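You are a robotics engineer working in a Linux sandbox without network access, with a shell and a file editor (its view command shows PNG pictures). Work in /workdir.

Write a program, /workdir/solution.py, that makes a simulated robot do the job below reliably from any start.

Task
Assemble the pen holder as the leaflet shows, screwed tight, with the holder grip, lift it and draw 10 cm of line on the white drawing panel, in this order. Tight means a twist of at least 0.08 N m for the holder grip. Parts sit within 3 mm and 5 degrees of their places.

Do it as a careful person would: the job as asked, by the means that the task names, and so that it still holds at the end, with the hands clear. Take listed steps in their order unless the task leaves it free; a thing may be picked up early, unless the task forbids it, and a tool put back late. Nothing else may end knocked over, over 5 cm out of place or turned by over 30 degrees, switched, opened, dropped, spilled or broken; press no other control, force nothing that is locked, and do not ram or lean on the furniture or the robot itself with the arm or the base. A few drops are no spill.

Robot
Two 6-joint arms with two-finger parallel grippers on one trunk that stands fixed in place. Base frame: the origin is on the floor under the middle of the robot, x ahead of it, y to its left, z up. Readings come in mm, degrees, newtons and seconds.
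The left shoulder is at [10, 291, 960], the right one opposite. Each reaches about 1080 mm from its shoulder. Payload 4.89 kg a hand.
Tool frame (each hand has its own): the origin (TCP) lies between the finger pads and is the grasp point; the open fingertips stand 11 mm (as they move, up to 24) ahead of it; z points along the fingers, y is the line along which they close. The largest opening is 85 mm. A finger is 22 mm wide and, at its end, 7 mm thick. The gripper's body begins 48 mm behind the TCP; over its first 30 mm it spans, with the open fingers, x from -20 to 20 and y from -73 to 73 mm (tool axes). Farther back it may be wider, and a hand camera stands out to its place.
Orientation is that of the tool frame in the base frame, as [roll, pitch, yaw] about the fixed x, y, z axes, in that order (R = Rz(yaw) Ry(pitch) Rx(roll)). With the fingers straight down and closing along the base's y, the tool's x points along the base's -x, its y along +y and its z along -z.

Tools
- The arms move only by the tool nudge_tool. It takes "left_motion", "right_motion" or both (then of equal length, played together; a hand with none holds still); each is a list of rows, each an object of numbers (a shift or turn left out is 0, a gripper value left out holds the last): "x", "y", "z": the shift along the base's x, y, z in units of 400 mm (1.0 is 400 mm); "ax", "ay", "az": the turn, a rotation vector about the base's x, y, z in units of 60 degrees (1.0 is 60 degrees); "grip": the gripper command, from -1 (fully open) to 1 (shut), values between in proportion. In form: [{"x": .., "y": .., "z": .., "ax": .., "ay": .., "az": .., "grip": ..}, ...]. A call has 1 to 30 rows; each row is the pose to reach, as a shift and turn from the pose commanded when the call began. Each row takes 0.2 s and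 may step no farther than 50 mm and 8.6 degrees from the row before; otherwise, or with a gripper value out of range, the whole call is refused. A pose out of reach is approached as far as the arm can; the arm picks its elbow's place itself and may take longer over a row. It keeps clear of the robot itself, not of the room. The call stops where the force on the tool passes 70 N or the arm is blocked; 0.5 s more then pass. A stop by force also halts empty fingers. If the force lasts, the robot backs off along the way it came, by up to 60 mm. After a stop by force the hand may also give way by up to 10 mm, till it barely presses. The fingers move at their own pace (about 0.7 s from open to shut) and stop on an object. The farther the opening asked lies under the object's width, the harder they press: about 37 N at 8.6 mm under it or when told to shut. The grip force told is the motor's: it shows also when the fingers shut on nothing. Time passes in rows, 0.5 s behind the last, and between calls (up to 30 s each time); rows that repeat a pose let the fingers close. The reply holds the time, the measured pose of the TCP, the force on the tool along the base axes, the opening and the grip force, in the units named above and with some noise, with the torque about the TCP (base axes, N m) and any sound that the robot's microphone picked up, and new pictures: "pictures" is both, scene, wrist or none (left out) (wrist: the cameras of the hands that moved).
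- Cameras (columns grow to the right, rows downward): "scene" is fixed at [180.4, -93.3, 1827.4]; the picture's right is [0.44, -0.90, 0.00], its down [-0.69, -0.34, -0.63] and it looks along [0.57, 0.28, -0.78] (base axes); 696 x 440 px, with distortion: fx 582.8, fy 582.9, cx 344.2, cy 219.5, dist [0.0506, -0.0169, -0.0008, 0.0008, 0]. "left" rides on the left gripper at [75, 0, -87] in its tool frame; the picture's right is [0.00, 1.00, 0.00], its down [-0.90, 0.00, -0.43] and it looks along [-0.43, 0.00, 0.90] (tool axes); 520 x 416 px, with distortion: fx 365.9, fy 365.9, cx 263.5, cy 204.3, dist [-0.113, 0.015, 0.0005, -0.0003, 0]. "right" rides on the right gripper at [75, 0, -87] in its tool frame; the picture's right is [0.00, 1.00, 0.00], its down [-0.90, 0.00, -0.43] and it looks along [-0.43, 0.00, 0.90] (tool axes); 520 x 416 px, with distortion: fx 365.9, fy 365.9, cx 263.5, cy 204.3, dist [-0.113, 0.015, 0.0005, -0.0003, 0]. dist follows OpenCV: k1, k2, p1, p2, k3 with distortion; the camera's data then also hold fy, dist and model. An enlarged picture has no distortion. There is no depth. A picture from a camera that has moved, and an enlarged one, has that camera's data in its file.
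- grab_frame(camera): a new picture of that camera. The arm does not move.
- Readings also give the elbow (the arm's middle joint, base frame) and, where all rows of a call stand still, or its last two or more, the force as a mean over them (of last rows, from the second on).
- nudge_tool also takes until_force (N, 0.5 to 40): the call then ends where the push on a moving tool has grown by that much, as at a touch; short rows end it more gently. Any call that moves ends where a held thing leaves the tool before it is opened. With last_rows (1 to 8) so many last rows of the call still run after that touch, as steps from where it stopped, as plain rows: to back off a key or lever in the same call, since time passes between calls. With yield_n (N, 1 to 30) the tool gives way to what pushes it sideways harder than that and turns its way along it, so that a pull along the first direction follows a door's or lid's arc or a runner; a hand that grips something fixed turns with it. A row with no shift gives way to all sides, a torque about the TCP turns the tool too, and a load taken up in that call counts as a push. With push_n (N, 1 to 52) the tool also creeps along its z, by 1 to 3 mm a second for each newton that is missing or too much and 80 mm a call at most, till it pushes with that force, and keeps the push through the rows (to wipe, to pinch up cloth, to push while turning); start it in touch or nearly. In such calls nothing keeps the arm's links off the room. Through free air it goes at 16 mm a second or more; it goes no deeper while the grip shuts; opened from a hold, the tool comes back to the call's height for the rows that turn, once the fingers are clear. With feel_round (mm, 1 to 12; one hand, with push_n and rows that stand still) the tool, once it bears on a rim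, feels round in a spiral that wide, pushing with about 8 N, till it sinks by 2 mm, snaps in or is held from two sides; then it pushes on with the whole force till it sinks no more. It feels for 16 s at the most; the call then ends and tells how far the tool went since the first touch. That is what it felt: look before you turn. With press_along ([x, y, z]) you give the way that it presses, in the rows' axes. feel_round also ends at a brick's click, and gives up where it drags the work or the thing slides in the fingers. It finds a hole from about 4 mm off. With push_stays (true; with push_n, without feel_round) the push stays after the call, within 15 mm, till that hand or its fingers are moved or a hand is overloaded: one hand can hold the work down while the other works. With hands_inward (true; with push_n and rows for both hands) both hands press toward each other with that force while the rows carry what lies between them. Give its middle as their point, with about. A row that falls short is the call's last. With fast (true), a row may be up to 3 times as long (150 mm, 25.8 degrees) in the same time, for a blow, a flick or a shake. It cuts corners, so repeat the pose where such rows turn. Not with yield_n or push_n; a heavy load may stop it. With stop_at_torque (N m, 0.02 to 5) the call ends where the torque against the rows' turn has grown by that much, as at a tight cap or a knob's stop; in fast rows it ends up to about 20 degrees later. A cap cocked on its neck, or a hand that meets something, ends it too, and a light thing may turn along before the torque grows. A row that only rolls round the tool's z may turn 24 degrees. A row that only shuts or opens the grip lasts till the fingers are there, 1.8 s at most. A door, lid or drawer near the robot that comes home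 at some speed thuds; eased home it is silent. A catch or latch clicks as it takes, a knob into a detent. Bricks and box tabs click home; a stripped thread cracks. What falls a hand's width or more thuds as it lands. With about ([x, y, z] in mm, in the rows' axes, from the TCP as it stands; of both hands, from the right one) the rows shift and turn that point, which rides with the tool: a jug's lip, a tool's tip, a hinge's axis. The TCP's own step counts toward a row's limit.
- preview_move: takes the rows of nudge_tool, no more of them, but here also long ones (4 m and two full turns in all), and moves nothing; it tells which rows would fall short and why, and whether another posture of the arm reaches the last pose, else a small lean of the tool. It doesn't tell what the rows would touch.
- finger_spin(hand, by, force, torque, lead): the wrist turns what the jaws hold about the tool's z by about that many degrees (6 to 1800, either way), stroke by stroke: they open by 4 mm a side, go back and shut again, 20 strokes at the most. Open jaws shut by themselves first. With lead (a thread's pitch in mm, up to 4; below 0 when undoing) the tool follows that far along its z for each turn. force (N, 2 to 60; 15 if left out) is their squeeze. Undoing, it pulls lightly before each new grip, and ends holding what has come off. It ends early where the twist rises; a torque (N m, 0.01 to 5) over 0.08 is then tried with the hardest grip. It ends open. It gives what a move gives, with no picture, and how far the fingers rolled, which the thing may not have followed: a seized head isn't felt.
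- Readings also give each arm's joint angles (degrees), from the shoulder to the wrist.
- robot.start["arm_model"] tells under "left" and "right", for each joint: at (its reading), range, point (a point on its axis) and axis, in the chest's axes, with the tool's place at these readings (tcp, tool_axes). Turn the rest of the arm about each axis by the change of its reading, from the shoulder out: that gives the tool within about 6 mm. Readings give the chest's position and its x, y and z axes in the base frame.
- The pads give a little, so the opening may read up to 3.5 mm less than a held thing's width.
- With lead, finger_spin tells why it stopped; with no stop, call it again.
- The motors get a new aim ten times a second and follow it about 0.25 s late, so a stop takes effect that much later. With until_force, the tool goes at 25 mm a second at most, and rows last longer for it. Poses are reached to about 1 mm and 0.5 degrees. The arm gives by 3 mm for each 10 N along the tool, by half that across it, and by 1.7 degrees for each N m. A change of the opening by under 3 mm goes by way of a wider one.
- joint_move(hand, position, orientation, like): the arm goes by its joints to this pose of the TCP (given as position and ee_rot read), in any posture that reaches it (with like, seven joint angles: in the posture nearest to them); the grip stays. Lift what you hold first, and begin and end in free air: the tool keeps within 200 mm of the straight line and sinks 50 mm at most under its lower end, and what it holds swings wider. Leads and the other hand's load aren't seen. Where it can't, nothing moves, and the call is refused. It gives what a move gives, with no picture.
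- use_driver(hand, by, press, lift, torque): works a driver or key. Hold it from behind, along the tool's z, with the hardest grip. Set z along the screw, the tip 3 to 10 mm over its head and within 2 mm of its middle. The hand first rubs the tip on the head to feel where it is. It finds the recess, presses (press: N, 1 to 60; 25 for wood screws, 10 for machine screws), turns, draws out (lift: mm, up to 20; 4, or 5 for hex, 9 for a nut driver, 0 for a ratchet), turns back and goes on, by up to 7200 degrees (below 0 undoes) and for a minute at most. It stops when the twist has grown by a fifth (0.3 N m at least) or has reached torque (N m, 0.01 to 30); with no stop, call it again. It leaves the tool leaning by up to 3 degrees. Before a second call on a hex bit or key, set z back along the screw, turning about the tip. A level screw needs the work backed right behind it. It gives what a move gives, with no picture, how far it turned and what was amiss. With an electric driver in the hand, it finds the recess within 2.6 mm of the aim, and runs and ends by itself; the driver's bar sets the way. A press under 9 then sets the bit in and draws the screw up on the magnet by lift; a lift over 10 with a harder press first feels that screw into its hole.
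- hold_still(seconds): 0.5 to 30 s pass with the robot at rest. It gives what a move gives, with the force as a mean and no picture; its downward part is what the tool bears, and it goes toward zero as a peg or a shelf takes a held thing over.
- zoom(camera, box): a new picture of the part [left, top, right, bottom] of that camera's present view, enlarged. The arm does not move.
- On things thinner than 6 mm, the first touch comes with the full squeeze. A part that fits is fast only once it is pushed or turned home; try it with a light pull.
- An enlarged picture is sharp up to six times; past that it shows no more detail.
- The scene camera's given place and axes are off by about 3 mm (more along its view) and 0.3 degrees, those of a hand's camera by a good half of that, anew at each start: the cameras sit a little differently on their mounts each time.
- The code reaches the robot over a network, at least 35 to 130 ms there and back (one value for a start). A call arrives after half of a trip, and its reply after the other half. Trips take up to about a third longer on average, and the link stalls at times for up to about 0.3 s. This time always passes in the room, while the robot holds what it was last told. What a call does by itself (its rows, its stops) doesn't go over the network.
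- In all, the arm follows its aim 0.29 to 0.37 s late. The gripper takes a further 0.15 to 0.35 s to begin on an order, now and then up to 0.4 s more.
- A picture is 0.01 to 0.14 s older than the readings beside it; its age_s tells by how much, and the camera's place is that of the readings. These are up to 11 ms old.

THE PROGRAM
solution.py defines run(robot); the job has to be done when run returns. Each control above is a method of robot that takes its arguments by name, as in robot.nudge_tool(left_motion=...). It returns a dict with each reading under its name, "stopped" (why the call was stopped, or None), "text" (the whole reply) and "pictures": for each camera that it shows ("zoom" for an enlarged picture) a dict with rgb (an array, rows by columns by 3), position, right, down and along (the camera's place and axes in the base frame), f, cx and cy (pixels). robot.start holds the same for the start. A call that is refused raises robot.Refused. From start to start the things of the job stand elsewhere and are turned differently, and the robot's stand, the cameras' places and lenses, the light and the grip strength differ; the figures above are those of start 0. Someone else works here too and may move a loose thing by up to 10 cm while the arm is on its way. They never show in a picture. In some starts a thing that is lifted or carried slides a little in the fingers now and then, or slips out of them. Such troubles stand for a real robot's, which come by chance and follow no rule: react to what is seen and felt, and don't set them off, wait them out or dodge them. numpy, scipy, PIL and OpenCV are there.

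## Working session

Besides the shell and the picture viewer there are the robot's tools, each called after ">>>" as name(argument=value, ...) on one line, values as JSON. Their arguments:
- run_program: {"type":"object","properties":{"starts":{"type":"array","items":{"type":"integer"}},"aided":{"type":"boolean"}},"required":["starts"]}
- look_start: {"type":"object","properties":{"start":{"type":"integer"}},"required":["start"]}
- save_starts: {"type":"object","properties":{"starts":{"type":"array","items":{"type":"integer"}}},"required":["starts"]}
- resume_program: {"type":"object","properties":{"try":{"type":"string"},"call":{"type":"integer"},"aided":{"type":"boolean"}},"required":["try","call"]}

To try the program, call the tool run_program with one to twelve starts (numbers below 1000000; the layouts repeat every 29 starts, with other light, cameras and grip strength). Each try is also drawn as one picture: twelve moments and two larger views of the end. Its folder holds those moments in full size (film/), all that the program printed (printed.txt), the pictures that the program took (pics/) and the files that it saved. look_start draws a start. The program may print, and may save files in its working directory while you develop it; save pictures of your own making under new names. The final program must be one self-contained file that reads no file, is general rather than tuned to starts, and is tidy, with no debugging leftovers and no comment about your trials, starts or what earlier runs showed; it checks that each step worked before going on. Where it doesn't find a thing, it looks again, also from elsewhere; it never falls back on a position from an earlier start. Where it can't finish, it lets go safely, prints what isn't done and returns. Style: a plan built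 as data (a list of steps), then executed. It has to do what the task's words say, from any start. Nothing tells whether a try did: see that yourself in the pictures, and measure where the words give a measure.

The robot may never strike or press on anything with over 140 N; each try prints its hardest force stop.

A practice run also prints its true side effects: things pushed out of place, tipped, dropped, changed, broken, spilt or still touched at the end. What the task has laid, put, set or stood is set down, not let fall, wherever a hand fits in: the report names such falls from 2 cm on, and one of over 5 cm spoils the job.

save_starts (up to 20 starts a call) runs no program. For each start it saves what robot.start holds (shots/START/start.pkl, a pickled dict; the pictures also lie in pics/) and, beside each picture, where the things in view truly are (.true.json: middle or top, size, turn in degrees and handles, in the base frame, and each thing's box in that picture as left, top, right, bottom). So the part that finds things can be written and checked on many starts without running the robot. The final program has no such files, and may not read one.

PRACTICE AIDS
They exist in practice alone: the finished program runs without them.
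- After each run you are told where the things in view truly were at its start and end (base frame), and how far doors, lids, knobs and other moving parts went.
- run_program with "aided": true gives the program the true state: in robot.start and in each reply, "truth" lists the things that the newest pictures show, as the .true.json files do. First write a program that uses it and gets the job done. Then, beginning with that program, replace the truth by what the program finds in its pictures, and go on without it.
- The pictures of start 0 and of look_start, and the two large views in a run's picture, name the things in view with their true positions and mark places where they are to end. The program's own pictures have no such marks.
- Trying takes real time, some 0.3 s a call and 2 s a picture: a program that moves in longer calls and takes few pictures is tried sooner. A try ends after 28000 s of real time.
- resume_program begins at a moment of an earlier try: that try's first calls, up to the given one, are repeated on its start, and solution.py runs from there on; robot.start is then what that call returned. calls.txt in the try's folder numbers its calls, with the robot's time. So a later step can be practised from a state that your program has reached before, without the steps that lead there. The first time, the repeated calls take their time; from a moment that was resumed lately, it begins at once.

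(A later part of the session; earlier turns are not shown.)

>>> run_program(starts=[16,11,27,1,5], aided=true)

```text
start 16: the program ran to its end; ended at 724 s after 367 calls; force stops 0; side effects: meander tipped; meander was pushed out of place; picture: runs/020_start16/film.png
truly, at the start (base frame, mm): felt refill middle [789.0, 2.0, 955.0], turned -74.0 degrees; spacer middle [679.0, -12.0, 886.0], turned -27.0 degrees; brass weight middle [820.0, -27.0, 914.0], turned 83.0 degrees; holder grip middle [745.0, -76.0, 914.0], turned -74.0 degrees; white drawing panel middle [898.0, 367.0, 884.0], turned -90.0 degrees
truly, at the end (base frame, mm): felt refill middle [840.0, 130.0, 951.0], turned -56.0 degrees; holder grip middle [840.0, 130.0, 1039.0], turned 46.0 degrees; white drawing panel middle [898.0, 367.0, 884.0], turned -90.0 degrees
truly, parts that move: wavy front clamp lever turns from 0 (shut) to 90 (open) degrees: -0 at the start, -0 to -0 on the way, 0 at the end; wavy rear clamp lever turns from 0 (shut) to 90 (open) degrees: -0 at the start, -0 to -0 on the way, 0 at the end; main switch turns from 0 (shut) to 90 (open) degrees: 90 at the start, 90 to 90 on the way, 90 at the end; light knob turns from 0 (shut) to 90 (open) degrees: 90 at the start, 90 to 90 on the way, 90 at the end; wand switch slides from 0 (shut) to 8 (open) mm: 0 at the start, 0 to 0 on the way, 0 at the end; spiral front clamp lever turns from 0 (shut) to 90 (open) degrees: -0 at the start, -0 to -0 on the way, -0 at the end; emergency stop slides from 0 (shut) to 8 (open) mm: 0 at the start, 0 to 0 on the way, 0 at the end; spiral rear clamp lever turns from 0 (shut) to 90 (open) degrees: -0 at the start, -0 to -0 on the way, -0 at the end
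Mishap: the fingers did not get hold of the spacer.
Mishap: no hand can get at the spacer.
Mishap: the weight is not in its place.
Mishap: the weight is not to be seen.
The line measures 124 mm.
All done.

start 11: the program ran to its end; ended at 587 s after 286 calls; force stops 0; side effects: none; picture: runs/020_start11/film.png
truly, at the start (base frame, mm): felt refill middle [654.0, -121.0, 955.0], turned -90.0 degrees; spacer middle [626.0, -107.0, 908.0], turned 142.0 degrees; brass weight middle [624.0, -195.0, 914.0], turned -103.0 degrees; holder grip middle [591.0, -185.0, 914.0], turned -90.0 degrees; white drawing panel middle [748.0, 267.0, 884.0], turned -90.0 degrees; holder barrel middle [690.0, 30.0, 975.0], turned -90.0 degrees; pen holder parts board middle [623.0, -153.0, 912.0], turned -90.0 degrees
truly, at the end (base frame, mm): spacer middle [690.0, 30.0, 1009.0], turned 12.0 degrees; brass weight middle [690.0, 30.0, 1029.0], turned 95.0 degrees; holder grip middle [690.0, 30.0, 1039.0], turned 135.0 degrees; white drawing panel middle [748.0, 267.0, 884.0], turned -90.0 degrees; holder barrel middle [690.0, 30.0, 975.0], turned -91.0 degrees; pen holder parts board middle [623.0, -153.0, 912.0], turned -90.0 degrees; pen cap middle [680.0, -273.0, 893.0], turned -70.0 degrees
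truly, parts that move: wavy front clamp lever turns from 0 (shut) to 90 (open) degrees: -0 at the start, -0 to -0 on the way, -0 at the end; wavy rear clamp lever turns from 0 (shut) to 90 (open) degrees: -0 at the start, -0 to -0 on the way, -0 at the end; wand switch slides from 0 (shut) to 8 (open) mm: 0 at the start, 0 to 0 on the way, 0 at the end; emergency stop slides from 0 (shut) to 8 (open) mm: 0 at the start, 0 to 0 on the way, 0 at the end; spiral front clamp lever turns from 0 (shut) to 90 (open) degrees: -0 at the start, -0 to -0 on the way, -0 at the end
The line measures 123 mm.
All done.

start 27: the program ran to its end; ended at 305 s after 116 calls; force stops 0; side effects: none; picture: runs/020_start27/film.png
truly, at the start (base frame, mm): felt refill middle [759.0, -16.0, 955.0], turned -76.0 degrees; spacer middle [774.0, -78.0, 910.0], turned -76.0 degrees; brass weight middle [697.0, -59.0, 908.0], turned 13.0 degrees; holder grip middle [712.0, -94.0, 914.0], turned -76.0 degrees; white drawing panel middle [798.0, 368.0, 884.0], turned -90.0 degrees; holder barrel middle [740.0, 130.0, 975.0], turned -90.0 degrees; ruler middle [672.0, -278.0, 882.0], turned -88.0 degrees; pen cap middle [730.0, -173.0, 893.0], turned -70.0 degrees; pen holder parts board middle [735.0, -55.0, 912.0], turned -76.0 degrees
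truly, at the end (base frame, mm): felt refill middle [740.0, 130.0, 951.0], turned -79.0 degrees; spacer middle [774.0, -78.0, 910.0], turned -76.0 degrees; brass weight middle [697.0, -59.0, 908.0], turned 13.0 degrees; holder grip middle [712.0, -94.0, 914.0], turned -76.0 degrees; white drawing panel middle [798.0, 368.0, 884.0], turned -90.0 degrees; holder barrel middle [740.0, 130.0, 975.0], turned -90.0 degrees
truly, parts that move: wavy front clamp lever turns from 0 (shut) to 90 (open) degrees: -0 at the start, -0 to -0 on the way, -0 at the end; wand switch slides from 0 (shut) to 8 (open) mm: 0 at the start, 0 to 0 on the way, 0 at the end
Mishap: no hand can get at the spacer.
Mishap: the spacer is no longer where it was seen.
Mishap: no hand can get at the spacer.
Mishap: no hand can get at the spacer.
Stopped: 4 attempts failed. Not done: put the spacer into the barrel; put the weight into the barrel; set the grip on the barrel; screw the grip tight; lift the holder and draw the line; leave the holder in its stand; take the hands away.

start 1: the program ran to its end; ended at 360 s after 155 calls; force stops 0; side effects: none; picture: runs/020_start1/film.png
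truly, at the start (base frame, mm): felt refill middle [868.0, -164.0, 955.0], turned -90.0 degrees; spacer middle [868.0, -228.0, 910.0], turned -90.0 degrees; brass weight middle [787.0, -146.0, 914.0], turned 144.0 degrees; holder grip middle [804.0, -228.0, 914.0], turned -90.0 degrees; white drawing panel middle [848.0, 217.0, 884.0], turned -90.0 degrees; ruler middle [722.0, -428.0, 882.0], turned -88.0 degrees; pen cap middle [780.0, -323.0, 893.0], turned -70.0 degrees
truly, at the end (base frame, mm): felt refill middle [790.0, -20.0, 951.0], turned -95.0 degrees; spacer middle [868.0, -228.0, 910.0], turned -90.0 degrees; brass weight middle [787.0, -146.0, 914.0], turned 144.0 degrees; holder grip middle [804.0, -228.0, 914.0], turned -90.0 degrees; white drawing panel middle [848.0, 217.0, 884.0], turned -90.0 degrees; holder barrel middle [790.0, -20.0, 975.0], turned -90.0 degrees
truly, parts that move: wavy front clamp lever turns from 0 (shut) to 90 (open) degrees: -0 at the start, -0 to -0 on the way, -0 at the end; wavy rear clamp lever turns from 0 (shut) to 90 (open) degrees: -0 at the start, -0 to -0 on the way, -0 at the end; spiral front clamp lever turns from 0 (shut) to 90 (open) degrees: -0 at the start, -0 to -0 on the way, -0 at the end; wand switch slides from 0 (shut) to 8 (open) mm: 0 at the start, 0 to 0 on the way, 0 at the end; light knob turns from 0 (shut) to 90 (open) degrees: 90 at the start, 90 to 90 on the way, 90 at the end; main switch turns from 0 (shut) to 90 (open) degrees: 90 at the start, 90 to 90 on the way, 90 at the end
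Mishap: no hand can get at the spacer.
Mishap: the spacer is no longer where it was seen.
Mishap: no hand can get at the spacer.
Mishap: no hand can get at the spacer.
Stopped: 4 attempts failed. Not done: put the spacer into the barrel; put the weight into the barrel; set the grip on the barrel; screw the grip tight; lift the holder and draw the line; leave the holder in its stand; take the hands away.

start 5: the program ran to its end; ended at 410 s after 229 calls; force stops 0; side effects: pen was pushed out of place; picture: runs/020_start5/film.png
truly, at the start (base frame, mm): felt refill middle [893.0, -133.0, 955.0], turned -97.0 degrees; spacer middle [886.0, -197.0, 910.0], turned -97.0 degrees; brass weight middle [895.0, -159.0, 914.0], turned -95.0 degrees; holder grip middle [822.0, -189.0, 914.0], turned -97.0 degrees; white drawing panel middle [848.0, 268.0, 884.0], turned -90.0 degrees
truly, at the end (base frame, mm): felt refill middle [790.0, 30.0, 951.0], turned -79.0 degrees; brass weight middle [790.0, 30.0, 1029.0], turned -104.0 degrees; holder grip middle [822.0, -189.0, 914.0], turned -97.0 degrees; white drawing panel middle [848.0, 268.0, 884.0], turned -90.0 degrees; pen middle [549.0, -36.0, 889.0], turned -45.0 degrees
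truly, parts that move: wavy front clamp lever turns from 0 (shut) to 90 (open) degrees: -0 at the start, -0 to -0 on the way, -0 at the end; wavy rear clamp lever turns from 0 (shut) to 90 (open) degrees: -0 at the start, -0 to -0 on the way, -0 at the end; main switch turns from 0 (shut) to 90 (open) degrees: 90 at the start, 90 to 90 on the way, 90 at the end; wand switch slides from 0 (shut) to 8 (open) mm: 0 at the start, 0 to 0 on the way, 0 at the end; light knob turns from 0 (shut) to 90 (open) degrees: 90 at the start, 90 to 90 on the way, 90 at the end; spiral front clamp lever turns from 0 (shut) to 90 (open) degrees: -0 at the start, -0 to -0 on the way, -0 at the end; spiral rear clamp lever turns from 0 (shut) to 90 (open) degrees: -0 at the start, -0 to -0 on the way, -0 at the end; emergency stop slides from 0 (shut) to 8 (open) mm: 0 at the start, 0 to 0 on the way, 0 at the end
Mishap: the weight is not in its place.
Mishap: the fingers did not get hold of the weight.
Mishap: the weight is no longer where it was seen.
Mishap: the weight is no longer where it was seen.
Stopped: 4 attempts failed. Not done: put the weight into the barrel; set the grip on the barrel; screw the grip tight; lift the holder and draw the line; leave the holder in its stand; take the hands away.
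```

```bash
cd /workdir; ls runs | tail -20; wc -l src/*.py dev/debug.py
```

```text
014_start20
014_start22
014_start27
015_start7
016_start16
016_start7
017_start16
017_start7
018_start7
019_start1
019_start11
019_start12
019_start16
019_start27
019_start5
020_start1
020_start11
020_start16
020_start27
020_start5
  120 src/10_head.py
  174 src/15_shapes.py
  156 src/20_arm.py
  165 src/30_vision.py
   93 src/35_find.py
  273 src/40_cell.py
  148 src/50_look.py
  206 src/55_handle.py
   81 src/60_steps.py
   39 src/90_plan.py
   70 dev/debug.py
 1525 total
```

```bash
cd /workdir; cat src/10_head.py src/15_shapes.py src/20_arm.py
```

```text
"""Assemble the pen holder, screw it tight, draw a line with it and put it back in its stand.

Lengths are in mm and angles in degrees. A pose is a pair (position, rotation matrix).
"""
import contextlib
import itertools
from dataclasses import dataclass, replace

import cv2
import numpy as np
from scipy.spatial.transform import Rotation

UP = np.array([0.0, 0.0, 1.0])
ORIGIN = (np.zeros(3), np.eye(3))

# The gripper and its camera (columns: the picture's right, down and along), in the tool frame.
FULL_OPENING = 85.0
CAMERA_AT = np.array([75.0, 0.0, -87.0])
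CAMERA_AXES = np.array([[0.0, -0.9026, -0.4305], [1.0, 0.0, 0.0], [0.0, -0.4305, 0.9026]])

# Heights over the table.
PANEL_HEIGHT = 5.0
STAND_HEIGHT = 16.0
BOARD_HEIGHT = 22.0
MOUTH_HEIGHT = 156.0

# Grasping: the fingers' tilts from a part's axis, how much wider than the part they open, and the height to look from.
TILTS = (0, 15, 25, 35, 45, 55, 65, 75, 85)
JAW_ROOM = 9.0
HOVER = 60.0

# Looking: shifts of the hands from their homes, pairs of angles to see a spot from, and half the width searched round it.
LOOKOUTS = ((0, 0, 0), (60, 80, 20), (-40, -80, 40))
SIDES = ((12, -10), (-16, 6), (20, 0))
SEARCH_REACH = 115.0

THREAD_PITCH = 1.5
THREAD_LENGTH = 4.7
TIGHT = 0.2
LINE_LENGTH = 125.0
LINE_NEEDED = 105.0

# Hue and saturation of the materials, each as (lowest, highest, softness).
COLOURS = {
    "blue": ((208, 238, 10), (0.45, 2, 0.2)),
    "purple": ((255, 300, 10), (0.3, 2, 0.2)),
    "orange": ((18, 37, 6), (0.54, 2, 0.12)),
    "brass": ((32, 62, 5), (0.48, 2, 0.1)),
    "wood": ((23, 42, 6), (0.2, 0.48, 0.1)),
    "white": ((-99, 999, 1), (-1, 0.2, 0.1)),
}
COLOUR_WEIGHT = 0.5


class Failed(Exception):
    """A step could not be done."""


class Mishap(Failed):
    """Something went amiss that a new attempt may put right."""


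# ---------------------------------------------------------------- geometry

def turn(axis, degrees):
    return Rotation.from_euler(axis, degrees, degrees=True).as_matrix()


def unit(v):
    return v / (np.linalg.norm(v, axis=-1, keepdims=True) + 1e-12)


def bearing(v):
    return np.degrees(np.arctan2(v[1], v[0]))


def angle_between(a, b):
    return np.degrees(np.arctan2(np.linalg.norm(np.cross(a, b)), a @ b))


def swing(a, b, share=1.0):
    """The shortest rotation from direction a toward direction b."""
    return Rotation.from_rotvec(unit(np.cross(a, b)) * np.radians(angle_between(a, b)) * share).as_matrix()


def lean(heading, tilt, camera_up=True):
    """Tool orientation: fingers tilted from straight down toward a heading, closing level."""
    return turn("z", heading) @ turn("y", -tilt) @ np.diag([1.0, -1.0, -1.0] if camera_up else [-1.0, 1.0, -1.0])


def compose(a, b):
    return a[0] + a[1] @ b[0], a[1] @ b[1]


def inverse(a):
    return -a[1].T @ a[0], a[1].T


def placed(pose, points):
    return pose[0] + points @ pose[1].T


def raised(pose, height):
    return pose[0] + height * UP, pose[1]


def grid(*axes):
    return np.stack(np.meshgrid(*axes, indexing="ij"), -1).reshape(-1, len(axes))


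def ring(radius, height):
    angles = np.arange(12) * np.pi / 6
    return np.stack([radius * np.cos(angles), radius * np.sin(angles), np.full(12, float(height))], -1)


def fingertip(opening):
    """How far the fingertips stand ahead of the TCP."""
    return float(np.interp(opening, [0, 12, 25, 45, 65, 85], [24.0, 23.8, 23.2, 21.0, 17.2, 11.0]))



# ---------------------------------------------------------------- shapes

def outside(*excesses):
    """Signed distance from a shape, given by how much a point passes each of its limits."""
    excess = np.stack(excesses)
    return np.linalg.norm(np.maximum(excess, 0), axis=0) + np.minimum(excess.max(0), 0)


@dataclass(frozen=True)
class Round:
    """A cylinder or tube along z."""
    radius: float
    low: float
    high: float
    colour: str = None
    bore: float = 0.0
    bevel: float = 0.0
    at: tuple = (0.0, 0.0)

    def distance(self, points):
        r, z = np.hypot(points[..., 0] - self.at[0], points[..., 1] - self.at[1]), points[..., 2]
        radial = np.maximum(r - self.radius, self.bore - r) if self.bore else r - self.radius
        return outside(radial, np.maximum(self.low - z, z - self.high))

    def on(self, radius, angle, z):
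        return np.stack(np.broadcast_arrays(self.at[0] + radius * np.cos(angle), self.at[1] + radius * np.sin(angle), z), -1)

    def edges(self, eye):
        """Polylines of its rims and of its two flanks as an eye sees them."""
        rims = {(self.radius, self.low + self.bevel), (self.radius, self.high - self.bevel)}
        rims |= {(r, z) for r in (self.radius - self.bevel, self.bore) for z in (self.low, self.high) if r}
        toward = eye[:2] - self.at
        flank = np.arccos(min(self.radius / (np.linalg.norm(toward) + 1e-9), 1))
        return ([self.on(r, np.linspace(0, 2 * np.pi, 25), z) for r, z in sorted(rims)]
                + [self.on(self.radius, np.radians(bearing(toward)) + sign * flank, np.linspace(self.low, self.high, 11))
                   for sign in (1, -1)])

    def skin(self):
        """Points on its surface, with outward normals as long as the area that each stands for."""
        angle, share = grid(np.arange(12) * np.pi / 6, [0.2, 0.5, 0.8]).T
        side = self.on(self.radius, angle, self.low + share * (self.high - self.low))
        radial = np.stack([np.cos(angle), np.sin(angle), 0 * angle], -1) * 2 * np.pi * self.radius * (self.high - self.low)
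        ends = [self.on(self.bore + share * (self.radius - self.bore), angle, z) for z in (self.low, self.high)]
        axial = np.tile(UP * np.pi * (self.radius ** 2 - self.bore ** 2), (len(angle), 1))
        return np.vstack([side, *ends]), np.vstack([radial, -axial, axial]) / len(angle)


@dataclass(frozen=True)
class Block:
    """A box."""
    half: tuple
    low: float
    high: float
    colour: str = None
    at: tuple = (0.0, 0.0)

    @property
    def centre(self):
        return np.array([*self.at, (self.low + self.high) / 2])

    @property
    def reach(self):
        return np.array([*self.half, (self.high - self.low) / 2])

    def distance(self, points):
        return outside(*np.moveaxis(np.abs(points - self.centre) - self.reach, -1, 0))

    def edges(self, eye):
        return [self.centre + self.reach * np.roll(grid(np.linspace(-1, 1, 11), [a], [b]), axis, 1)
                for axis in range(3) for a in (-1, 1) for b in (-1, 1)]

    def hull(self):
        """Points all over its faces."""
        shares = grid(*(np.linspace(-1, 1, int(np.clip(reach / 2.5, 1, 7)) + 1) for reach in self.reach))
        return self.centre + self.reach * shares[np.abs(shares).max(1) == 1]

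    def skin(self):
        spots = np.linspace(-0.75, 0.75, 4)
        faces = [(axis, sign) for axis in range(3) for sign in (-1, 1)]
        points = [self.centre + self.reach * np.roll(grid([sign], spots, spots), axis, 1) for axis, sign in faces]
        normals = [np.tile(np.eye(3)[axis] * sign * self.reach.prod() / self.reach[axis] / 4, (16, 1)) for axis, sign in faces]
        return np.vstack(points), np.vstack(normals)


@dataclass(frozen=True)
class Body:
    """Round and boxy pieces that stand together at a pose."""
    pieces: tuple
    pose: tuple

    def distance(self, points):
        local = (points - self.pose[0]) @ self.pose[1]
        return np.min([piece.distance(local) for piece in self.pieces], 0)


def gripper(opening):
    """The gripper with its camera, in the tool frame."""
    tip, gap = fingertip(opening), opening / 2
    finger = [(11.0, 0.0, 7.5, -38.0, 0.0), (7.5, 7.5, 15.0, -38.0, -5.0), (13.0, 2.0, 28.0, -70.0, -40.0)]
    return (*(Block((wide, (outer - inner) / 2), tip + low, tip + high, at=(0.0, sign * (gap + (inner + outer) / 2)))
              for wide, inner, outer, low, high in finger for sign in (1, -1)),
            Block((20.0, 68.0), -78.0, -48.0), Block((38.0, 60.0), -150.0, -78.0))


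def pad(opening):
    """Points all over a finger's pad, in the tool frame."""
    return grid(np.arange(-11, 11.1, 0.5), [opening / 2], fingertip(opening) - np.arange(0, 38, 0.5))


OPEN_PADS = tuple(Block((10.8, (outer - inner) / 2), -26.0, 11.1, at=(0.0, sign * (inner + outer) / 2))
                  for inner, outer in ((42.6, 44.3), (44.3, 49.1)) for sign in (1, -1))
CAMERA = Block((30.0, 25.0), -120.0, -90.0, at=(70.0, 0.0))

# About the barrel's mouth: the barrel, its stand, and the cell's table, front posts and wire frames.
BARREL = (Round(8.3, -10, 0, bore=6.6, bevel=0.6), Round(9.0, -82, -10, "blue", bore=6.6))
TABLE = Block((999, 999), -999, -MOUTH_HEIGHT)
STAND = (TABLE, Block((45, 55), -MOUTH_HEIGHT, STAND_HEIGHT - MOUTH_HEIGHT), Round(19, -MOUTH_HEIGHT, -82))
FIXTURES = (TABLE, Round(50, -999, 999, at=(-110, -520)), Round(50, -999, 999, at=(-110, 670)),
            Round(80, -999, 125, at=(0, 500)))

# About the middles of their top faces.
BOARD = (Block((65, 65), -BOARD_HEIGHT, 0, "wood"),
         Round(11.3, 0, 42, "white", bore=7.0, at=(32, 32)), Round(2.2, 0, 8, "white", at=(32, -32)),
         Block((10, 10), 0, 4, at=(-32, 32)), Round(7.0, 0, 6, "white", at=(-32, -32)))
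PANEL = (Block((85, 135), -0.5, 0, "white"), Block((106, 157), -PANEL_HEIGHT, -0.5))


@dataclass(frozen=True)
class Part:
    """A loose part. Its origin is its foot, which comes to sit `seat` mm over the barrel's mouth.

    The fingers leave its lowest `free` mm free."""
    name: str
    pieces: tuple
    colour: str
    length: float
    width: float
    free: float
    seat: float
    square: bool = False
    reversible: bool = False

    @property
    def middle(self):
        return UP * self.length / 2

    @property
    def handle(self):
        """The middle of the stretch that the fingers take."""
        return UP * (self.length - (self.width if self.square else min(self.length, 24)) / 2)

    @property
    def depth(self):
        """How far the fingers may pass its axis when it lies flat."""
        return min(10.0, self.width / 2 - 1.7)

    @property
    def stands(self):
        return self.length < 2.5 * self.width

    def turned(self, pose, rotation):
        """The pose after a turn about the part's handle."""
        return compose(pose, (self.handle - rotation @ self.handle, rotation))


REFILL = Part("refill", (Round(1.0, 0, 5), Round(2.2, 5, 15), Round(3.5, 15, 22), Round(6, 22, 84, "purple"),
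                         Round(6, 84, 90, "white"), Round(6, 90, 100, "purple", bevel=0.7)), "purple", 100, 12, 82, -135)
SPACER = Part("spacer", (Round(6, 0, 16, "white", bore=2.9, bevel=0.8),), "white", 16, 12, 5.5, -35, reversible=True)
WEIGHT = Part("weight", (Round(6, 0, 24, "brass", bevel=0.8),), "brass", 24, 12, 10, -19, reversible=True)
GRIP = Part("grip", (Block((12.5, 12.5), 0, 25, "orange"),), "orange", 25, 25, 6, -5.3, square=True)
HOLDER = Part("holder", (Round(1.0, 1, 6), Round(6.7, 14, 23), Round(8.8, 23, 45, "blue"), Round(9, 55, 125, "blue"),
                         Block((12.5, 12.5), 125, 150, "orange")), "blue", 150, 25, 128, -135, square=True)

# ---------------------------------------------------------------- arms

class Kinematics:
    """Closed-form inverse kinematics of one arm, elbow up and wrist outward."""

    def __init__(self, model, chest):
        points, axes = np.array(model["point"]) + chest, np.array(model["axis"])
        across = axes[1]

        def span(a, b):
            return np.linalg.norm(np.cross(points[b] - points[a], across))

        self.base, self.sense, self.range = points[0], axes[0][2], np.array(model["range"])
        self.offset = (points[5] - points[0]) @ across
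        self.upper, self.fore = span(1, 3), span(3, 4)
        self.wrist = (points[6] - points[5]) @ np.cross(across, UP)
        self.hand = points[5][2] - model["tcp"][2] - chest[2]

    def solve(self, pose):
        """Joint angles, the reach to spare, and the arm's corner points from the elbow to the TCP."""
        p, R = pose
        flange = p - self.hand * R[:, 2]
        w = flange - self.base
        yaw = np.arctan2(w[1], w[0]) - np.arcsin(np.clip(self.offset / np.hypot(w[0], w[1]), -1, 1))
        out, across = np.array([np.cos(yaw), np.sin(yaw), 0]), np.array([-np.sin(yaw), np.cos(yaw), 0])
        link = unit(np.cross(R[:, 2], across))
        u, v = (w - self.wrist * link) @ out, (w - self.wrist * link)[2]
        bend = np.arccos(np.clip((u * u + v * v - self.upper ** 2 - self.fore ** 2) / (2 * self.upper * self.fore), -1, 1))
        lift = np.arctan2(u, v) - np.arctan2(self.fore * np.sin(bend), self.upper + self.fore * np.cos(bend))
        joints = np.degrees([self.sense * yaw, lift, 0, bend, lift + bend + np.arctan2(link[2], link @ out),
                             np.arccos(self.sense * R[:, 2] @ across),
                             -self.sense * np.arctan2(-R[:, 1] @ link, -R[:, 0] @ link)])
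        corners = np.array([self.base + self.upper * (np.sin(lift) * out + np.cos(lift) * UP),
                            self.base + u * out + v * UP, flange - self.wrist * link, flange, p])
        return joints, self.upper + self.fore - np.hypot(u, v), corners


class Arm:
    """One arm: its commanded pose, its readings, its moves and its camera."""

    def __init__(self, robot, side, readings):
        self.robot, self.side, self.readings = robot, side, readings
        self.kinematics = Kinematics(readings["arm_model"][side], np.array(readings["chest position"]))
        self.lens = readings["pictures"][side]
        self.mount, self.balance = (CAMERA_AT, CAMERA_AXES), np.ones(3)
        self.aim, self.hold = self.pose, None

    @property
    def pose(self):
        return (np.array(self.readings[self.side + "_position"], float),
                Rotation.from_euler("xyz", self.readings[self.side + "_ee_rot"], degrees=True).as_matrix())

    @property
    def opening(self):
        return self.readings[self.side + "_grip_width"]

    @property
    def force(self):
        return np.array(self.readings[self.side + "_wrist_force"])

    @property
    def torque(self):
        return np.array(self.readings[self.side + "_wrist_torque"])

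    @property
    def hand(self):
        return Body(gripper(self.opening), self.pose)

    def roll(self, pose):
        return self.kinematics.solve(pose)[0][6]

    def heading_to(self, point):
        return bearing(point - self.kinematics.base)

    def follow(self, poses, opening=None, **options):
        """Run through the poses, one a row. True if the last one was reached with no stop."""
        for first in range(0, len(poses), 30):
            part, rows = poses[first:first + 30], []
            for p, R in part:
                spin = Rotation.from_matrix(R @ self.aim[1].T).as_rotvec(degrees=True)
                row = dict(zip(("x", "y", "z", "ax", "ay", "az"), map(float, [*(p - self.aim[0]) / 400, *spin / 60])))
                if opening is not None:
                    row["grip"] = float(np.clip(1 - 2 * opening / FULL_OPENING, -1, 1))
                rows.append(row)
            try:
                self.readings.update(self.robot.nudge_tool(**{self.side + "_motion": rows}, **options))
            except self.robot.Refused as refusal:
                raise Mishap(f"a move was refused: {refusal}") from refusal
            arrived = not self.readings["stopped"] and np.linalg.norm(self.pose[0] - part[-1][0]) < 8
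            self.aim = part[-1] if arrived else self.pose
            if self.hold and not self.hold.fits(self.opening):
                raise Mishap(f"the {self.hold.part.name} has slipped out of the fingers")
            if not arrived:
                return False
        return True

    def line(self, start, goal, step=40.0):
        """Poses along a straight line, with the wrist rolling the way that its joint allows."""
        (p0, R0), (p1, R1) = start, goal
        roll0, roll1 = self.roll(start), self.roll(goal)
        count = int(np.ceil(max(np.linalg.norm(p1 - p0) / step, 1)))
        while True:
            poses = [start]
            for share in np.arange(1, count + 1) / count:
                p, R = p0 + share * (p1 - p0), swing(R0[:, 2], R1[:, 2], share) @ R0
                lag = roll0 + share * (roll1 - roll0) - self.roll((p, R))
                poses.append((p, R @ turn("z", self.kinematics.sense * lag)))
            widest = max(Rotation.from_matrix(b[1] @ a[1].T).magnitude() for a, b in zip(poses, poses[1:]))
            if np.degrees(widest) < 8.3:
                return poses[1:]
            count = int(np.ceil(count * np.degrees(widest) / 8.0))

    def move(self, goal, step=40.0, rest=0, **options):
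        return self.follow(self.line(self.aim, goal, step) + [goal] * rest, **options)

    def settle(self, goal, within=0.45, tries=6):
        """Go to a pose and work off the joints' sticking until the hand stands right over it."""
        bias = np.zeros(3)
        for _ in range(tries):
            if not self.move((goal[0] + bias, goal[1]), rest=1):
                return False
            error = self.pose[0] - goal[0]
            if np.hypot(error[0], error[1]) < within and abs(error[2]) < 1.0:
                break
            bias -= 0.6 * error
        return True

    def grip(self, opening):
        self.follow([self.aim], opening=opening)

    def look(self, point=None, reach=None):
        """A sharp picture of all that the hand's camera sees, or of so many mm round a point."""
        size = np.array(self.lens["rgb"].shape[1::-1])
        camera, half, middle = compose(self.pose, self.mount), size / 2, size / 2
        if point is not None:
            local = (point - camera[0]) @ camera[1]
            slope = local[:2] / local[2]
            middle = slope * (1 + self.lens["dist"][0] * slope @ slope) * self.lens["f"] + [self.lens["cx"], self.lens["cy"]]
            half = half * np.clip(reach * self.lens["f"] / local[2] / half[1], 1 / 6, 1)
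            middle = np.clip(middle, half, size - half)
        reply = self.robot.zoom(camera=self.side, box=[int(round(v)) for v in (*(middle - half), *(middle + half))])
        self.readings.update(reply)
        return View(reply["pictures"]["zoom"], compose(self.pose, self.mount), self.hand, self.balance)

    def calibrate(self):
        """Learn the camera's true seat from the open fingers in its picture, and its colour cast from the grey table."""
        view = self.look()
        view.hand = Body(view.hand.pieces[-1:], view.hand.pose)
        pads = fit(Body(OPEN_PADS, view.hand.pose), [view], [2, 2, 3, 0.1, 0.1, 0.1], (view.camera[0], view.hand.pose[1]))
        if pads.edge < 0.45:
            raise Mishap(f"the {self.side} camera does not show its fingers")
        self.mount = compose(inverse(pads.body.pose), view.camera)
        lit = view.rgb[(view.rgb.max(2) < 245) & (view.rgb.min(2) > 40)]
        self.balance = np.median(lit[:, 1:2] / lit, 0)
```

```bash
cd /workdir; cat src/30_vision.py src/35_find.py
```

```text
# ---------------------------------------------------------------- vision

def band(values, low, high, soft):
    return np.clip((values - low) / soft + 0.5, 0, 1) * np.clip((high - values) / soft + 0.5, 0, 1)


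class View:
    """One enlarged picture, with the place of its camera and maps of its edges and colours."""

    def __init__(self, picture, camera, hand, balance):
        self.camera, self.hand = camera, hand
        self.focal, self.middle = picture["f"], np.array([picture["cx"], picture["cy"]])
        self.rgb = picture["rgb"].astype(np.float32)
        self.hsv = cv2.cvtColor(cv2.GaussianBlur(self.rgb, (0, 0), 0.7) * np.float32(balance), cv2.COLOR_RGB2HSV)
        self.maps = {"edge": self.thin_edges(), "rgb": self.rgb}

    def thin_edges(self):
        """One pixel wide edges, each as its doubled normal direction, with weak ones counting less."""
        smooth = cv2.GaussianBlur(np.sqrt(self.rgb + 8) * 24, (0, 0), 1.0)
        dx, dy = (cv2.Sobel(smooth, -1, *order, scale=1 / 8) for order in ((1, 0), (0, 1)))
        doubled = np.dstack([(dx * dx - dy * dy).mean(2), 2 * (dx * dy).mean(2)])
        power = np.linalg.norm(doubled, axis=2)
        normal = np.arctan2(doubled[..., 1], doubled[..., 0]) / 2
        slope = [(8 * np.sqrt(power) * f(normal)).astype(np.int16) for f in (np.cos, np.sin)]
        ridge = cv2.Canny(*slope, 6, 12, L2gradient=True) > 0
        return doubled * (ridge / (power + 6.0))[..., None]

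    def map(self, name, blur=0.0):
        """The map of the edges or of a colour, blurred by so many pixels."""
        if name not in self.maps:
            hue, saturation = COLOURS[name]
            self.maps[name] = band(self.hsv[..., 0], *hue) * band(self.hsv[..., 1], *saturation) * band(self.hsv[..., 2], 30, 999, 20)
        blur = 2 ** (round(2 * np.log2(max(blur, 0.9))) / 2)
        if (name, blur) not in self.maps:
            gain = blur * np.sqrt(2 * np.pi) if name == "edge" else 1
            self.maps[name, blur] = (cv2.GaussianBlur(self.maps[name], (0, 0), blur) * gain).astype(np.float32)
        return self.maps[name, blur]

    def pixels(self, points):
        local = (points - self.camera[0]) @ self.camera[1]
        return local[..., :2] / np.maximum(local[..., 2:], 1) * self.focal + self.middle

    def scale(self, point):
        """Pixels to a millimetre at a point."""
        return self.focal / max((point - self.camera[0]) @ self.camera[1][:, 2], 1)

    def sample(self, name, points, blur=0.0):
        """A map's values at a two-dimensional array of points."""
        return cv2.remap(self.map(name, blur), self.pixels(points).astype(np.float32), None, cv2.INTER_LINEAR)

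    def shows(self, points, bodies=()):
        """Which points lie in the picture, with neither the hand nor one of the bodies before them."""
        pixels = self.pixels(points)
        shown = ((pixels > 2) & (pixels < np.array(self.rgb.shape[1::-1]) - 3)).all(-1)
        sight = self.camera[0] - points[shown, None]
        near = points[shown, None] + unit(sight) * np.r_[0.8, 1.6, 2.5:40:2.5, 40:100:5.0][:, None]
        far = self.camera[0] - unit(sight) * np.minimum(np.arange(50, 130, 5.0)[:, None], np.linalg.norm(sight, axis=-1, keepdims=True) - 1)
        clear = self.hand.distance(far).min(1, initial=1) > -0.25
        for body in (self.hand, *bodies):
            clear &= body.distance(near).min(1, initial=1) > -0.25
        shown[shown] = clear
        return shown


class Outline:
    """What some views should show of a body; it rates poses near the body's own."""

    def __init__(self, body, views, hiders=()):
        self.body, self.edges, self.patches = body, [], []
        p, R = body.pose
        for view in views:
            eye = (view.camera[0] - p) @ R
            lines = [line for piece in body.pieces for line in piece.edges(eye)]
            points, steps = np.vstack([(l[1:] + l[:-1]) / 2 for l in lines]), np.vstack([np.diff(l, axis=0) for l in lines])
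            shown = view.shows(p + points @ R.T, [body, *hiders])
            points, steps = points[shown], steps[shown]
            run = view.pixels(p + (points + steps / 2) @ R.T) - view.pixels(p + (points - steps / 2) @ R.T)
            doubled = 2 * np.arctan2(run[:, 0], -run[:, 1])
            if len(points):
                self.edges.append((view, points, np.stack([np.cos(doubled), np.sin(doubled)], -1),
                                   np.linalg.norm(run, axis=1) / view.scale(p)))
            for piece in body.pieces:
                if piece.colour:
                    points, normals = piece.skin()
                    areas = (normals * unit(eye - points)).sum(1)
                    points, areas = points[areas > 0], areas[areas > 0]
                    shown = view.shows(p + points @ R.T, [body, *hiders])
                    if shown.any():
                        self.patches.append((view, points[shown], piece.colour, areas[shown]))
        self.length = sum(lengths.sum() for *_, lengths in self.edges)
        self.area = sum(areas.sum() for *_, areas in self.patches)

    def rate(self, positions, rotations, blur):
        """For each pose, the share of its edges that are found and the share of its surface that has the right colour."""
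        edge, colour = np.zeros((2, len(positions)))
        for view, points, normals, lengths in self.edges:
            found = view.sample("edge", positions[:, None] + points @ rotations.swapaxes(-1, -2), blur * view.scale(self.body.pose[0]))
            edge += np.clip((found * normals).sum(-1), -0.3, 1.0) @ lengths
        for view, points, name, areas in self.patches:
            colour += view.sample(name, positions[:, None] + points @ rotations.swapaxes(-1, -2), blur * view.scale(self.body.pose[0]) / 2) @ areas
        return edge / (self.length + 15), colour / (self.area + 20)


@dataclass
class Match:
    """A body as fitted to pictures, with the shares of its edges and of its colour that were found."""
    body: Body
    edge: float
    colour: float

    @property
    def merit(self):
        return self.edge + COLOUR_WEIGHT * self.colour


def fit(body, views, spread, pivot=None, hiders=(), blurs=(2.0, 1.0, 0.5, 0.25)):
    """Move a body till it matches the views, by about so many mm along and degrees about the pivot's axes."""
    pivot = pivot or (body.pose[0], np.eye(3))
    offset, attitude = compose(inverse(pivot), body.pose)
    spread, random = np.array(spread, float), np.random.default_rng(0)
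    mean, covariance = np.zeros(6), np.eye(6)

    def poses(draws):
        turns = Rotation.from_rotvec(draws[:, 3:] * spread[3:], degrees=True).as_matrix()
        return pivot[0] + (draws[:, :3] * spread[:3] + turns @ offset) @ pivot[1].T, pivot[1] @ turns @ attitude

    for blur in blurs:
        outline = Outline(body, views, hiders)
        for _ in range(4):
            draws = random.multivariate_normal(mean, covariance, 240)
            edge, colour = outline.rate(*poses(draws), blur)
            best = draws[np.argsort(edge + COLOUR_WEIGHT * colour - 0.004 * (draws ** 2).sum(1))[-24:]]
            covariance = 0.8 * (best - mean).T @ (best - mean) / len(best) + 0.2 * covariance
            mean = best.mean(0)
        positions, rotations = poses(mean[None])
        body = replace(body, pose=(positions[0], rotations[0]))
    edge, colour = Outline(body, views, hiders).rate(positions, rotations, 0.5)
    return Match(body, edge[0], colour[0])


def search(pieces, middle, colour, attitudes, spots, views, blur, keep=4):
    """The most likely poses of a body that has its middle at one of the spots."""
    tint = [np.concatenate([view.sample(colour, batch[None], 3 * blur * view.scale(spots.mean(0)))[0]
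                            for batch in np.array_split(spots, len(spots) // 20000 + 1)]) for view in views]
    spots = spots[(np.min(tint, 0) > 0.05) & (np.mean(tint, 0) > 0.2)]
    tiles, found = np.unique(np.floor(spots / (45 * blur)), axis=0, return_inverse=True)[1].ravel(), []
    for tile in np.unique(tiles):
        here = []
        for R in attitudes:
            positions = spots[tiles == tile] - R @ middle
            edge, tone = Outline(Body(pieces, (positions.mean(0), R)), views).rate(positions, R[None], blur)
            best = np.argmax(edge + COLOUR_WEIGHT * tone)
            here.append(Match(Body(pieces, (positions[best], R)), edge[best], tone[best]))
        found += sorted(here, key=lambda match: -match.merit)[:4]
    return [match.body for match in sorted(found, key=lambda match: -match.merit)[:keep]]


def best_of(matches):
    return max(matches, key=lambda match: match.merit, default=Match(None, 0.0, 0.0))


def around(point, reach, step):
    return point + grid(np.arange(-reach, reach + 1, step), np.arange(-reach, reach + 1, step), [0.0])


# ---------------------------------------------------------------- finding things

def find_barrel(views):
    spots = grid(np.arange(450, 1000, 4.0), np.arange(-350, 450, 4.0), np.arange(900, 1080, 8.0))
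    bodies = search(BARREL, -45 * UP, "blue", [np.eye(3)], spots, views, 3.0)
    return best_of(fit(body, views, [3, 3, 8, 0, 0, 0], blurs=(3, 1.5, 1)) for body in bodies)


def find_slab(pieces, yaws, views, near, reach):
    """The best match for a flat thing that lies at the height of a point and within reach of it."""
    bodies = search(pieces, 0 * UP, pieces[0].colour, [turn("z", yaw) for yaw in yaws], around(near, reach, 5.0), views, 5.0)
    return best_of(fit(body, views, [5, 5, 0, 0, 0, 5], blurs=(4, 2, 1)) for body in bodies)


def find_board(views, near, reach):
    slab = find_slab(BOARD[:1], range(0, 90, 10), views, near, reach)
    return best_of(fit(Body(BOARD, compose(slab.body.pose, (0 * UP, turn("z", yaw)))), views, [1.5, 1.5, 0, 0, 0, 1], blurs=(1, 0.5))
                   for yaw in range(0, 360, 90) if slab.body)


def refine(part, pose, views, hiders=()):
    """Fit a part as it rests, or as tipped out of that if it matches clearly better so."""
    wide = max(1.0, part.length / 40)
    flat = fit(Body(part.pieces, pose), views, [2 * wide, 2 * wide, 0.5, 0, 0, 7], (placed(pose, part.middle), np.eye(3)),
               hiders, (1.5 * wide, 0.7 * wide, 0.35))
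    tipped = fit(flat.body, views, [1.5, 1.5, 3, 9, 9, 3], (placed(flat.body.pose, part.middle), np.eye(3)),
                 hiders, (1.5, 1.0, 0.7, 0.35))
    tip = angle_between(tipped.body.pose[1][:, 2], flat.body.pose[1][:, 2])
    return tipped if tipped.merit > flat.merit + 0.05 and tip > 150 / part.length else flat


def overlaps(body, others):
    """Whether a body would sink into one of the others."""
    points = placed(body.pose, np.vstack([piece.skin()[0] for piece in body.pieces]))
    return any((other.distance(points) < -1.0).mean() > 0.08 for other in others)


def find_part(part, views, floor, others):
    """Matches for a part that stands or lies on one of the floor's points beside the other bodies, best first."""
    standing = part.length / 2, [turn("z", yaw) for yaw in range(0, 90 if part.square else 1, 15)]
    lying = part.width / 2, [turn("z", yaw) @ turn("y", 90) for yaw in (range(0, 180, 15) if part.reversible else range(0, 360, 10))]
    matches = []
    for height, attitudes in [standing] * (part is not HOLDER) + [lying] * (part is not GRIP):
        bodies = search(part.pieces, part.middle, part.colour, attitudes, floor + height * UP, views, max(1.0, part.length / 30), 40)
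        bodies = [body for body in bodies if part.square or not overlaps(body, others)]
        middles = [placed(body.pose, part.middle) for body in bodies]
        distinct = [body for k, body in enumerate(bodies) if all(np.linalg.norm(middles[k] - other) > 5 for other in middles[:k])]
        matches += [refine(part, body.pose, views, others) for body in distinct[:4]]
    return sorted(matches, key=lambda match: -match.merit)


def screw_side_up(pose, view, hiders):
    """The grip's pose with z through its screw head, if the view shows that or the threaded hole opposite it; else None."""
    for rotation in [turn("x", angle) for angle in (0, 90, 180, 270)] + [turn("y", angle) for angle in (90, 270)]:
        face = GRIP.turned(pose, rotation)
        rings = placed(face, np.array([ring(radius, GRIP.length + 0.3) for radius in (3.0, 6.3, 10.3)]))
        if unit(view.camera[0] - rings[0, 0]) @ face[1][:, 2] > 0.4 and view.shows(rings[1], hiders).all():
            head, hole, plain = np.median(view.sample("rgb", rings), 1)
            if np.linalg.norm(hole - plain) > 0.3 * np.linalg.norm(plain):
                return GRIP.turned(face, turn("y", 180))
            if np.linalg.norm(head - plain) > 0.2 * np.linalg.norm(plain):
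                return face
    return None


def sunk_part(mouth, view):
    """What lies topmost down in the shade of the barrel, seen from above: the refill is an even disc, the spacer a light ring."""
    outer, inner = np.median(view.sample("rgb", mouth + np.array([ring(4.3, -25), ring(1.0, -25)])), 1)
    if outer[1] < 0.5 * inner[1] or outer.max() > 0.6 * view.rgb.max():
        return None
    return REFILL if outer[1] < 1.35 * inner[1] else SPACER


def free_lane(panel, view):
    """The ends of a line along the panel that runs over the cleanest paper, as near to the robot as that allows."""
    lanes = []
    for across, along in grid(np.arange(-60, 61, 15.0), np.arange(-50, 51, 25.0)):
        strip = grid(across + np.arange(-10, 10.1, 0.5), along + np.arange(-12, LINE_LENGTH + 12) - LINE_LENGTH / 2, [0.0])
        shade = view.sample("rgb", placed(panel.pose, strip)[None])[0, :, 1]
        ends = placed(panel.pose, np.array([[across, along + sign * LINE_LENGTH / 2, 0] for sign in (-1, 1)]))
        lanes.append((np.sum(shade < 0.8 * np.median(shade)) + ends[0, 0] / 10 + abs(along + 30) / 10, ends[np.argsort(ends[:, 1])]))
    return min(lanes, key=lambda lane: lane[0])[1]


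def drawn_length(ends, view):
    """The longest unbroken stretch of ink that a view shows near a line."""
    along = unit(ends[1] - ends[0])
    steps, aside = np.arange(-10, LINE_LENGTH + 10.0), np.arange(-9, 9.1, 0.25)
    shade = view.sample("rgb", ends[0] + steps[:, None, None] * along + aside[:, None] * np.cross(UP, along))[..., 1]
    inked = shade.min(1) < 0.85 * np.median(shade, 1)
    return max((len(list(run)) - 1 for ink, run in itertools.groupby(inked) if ink), default=0)
```

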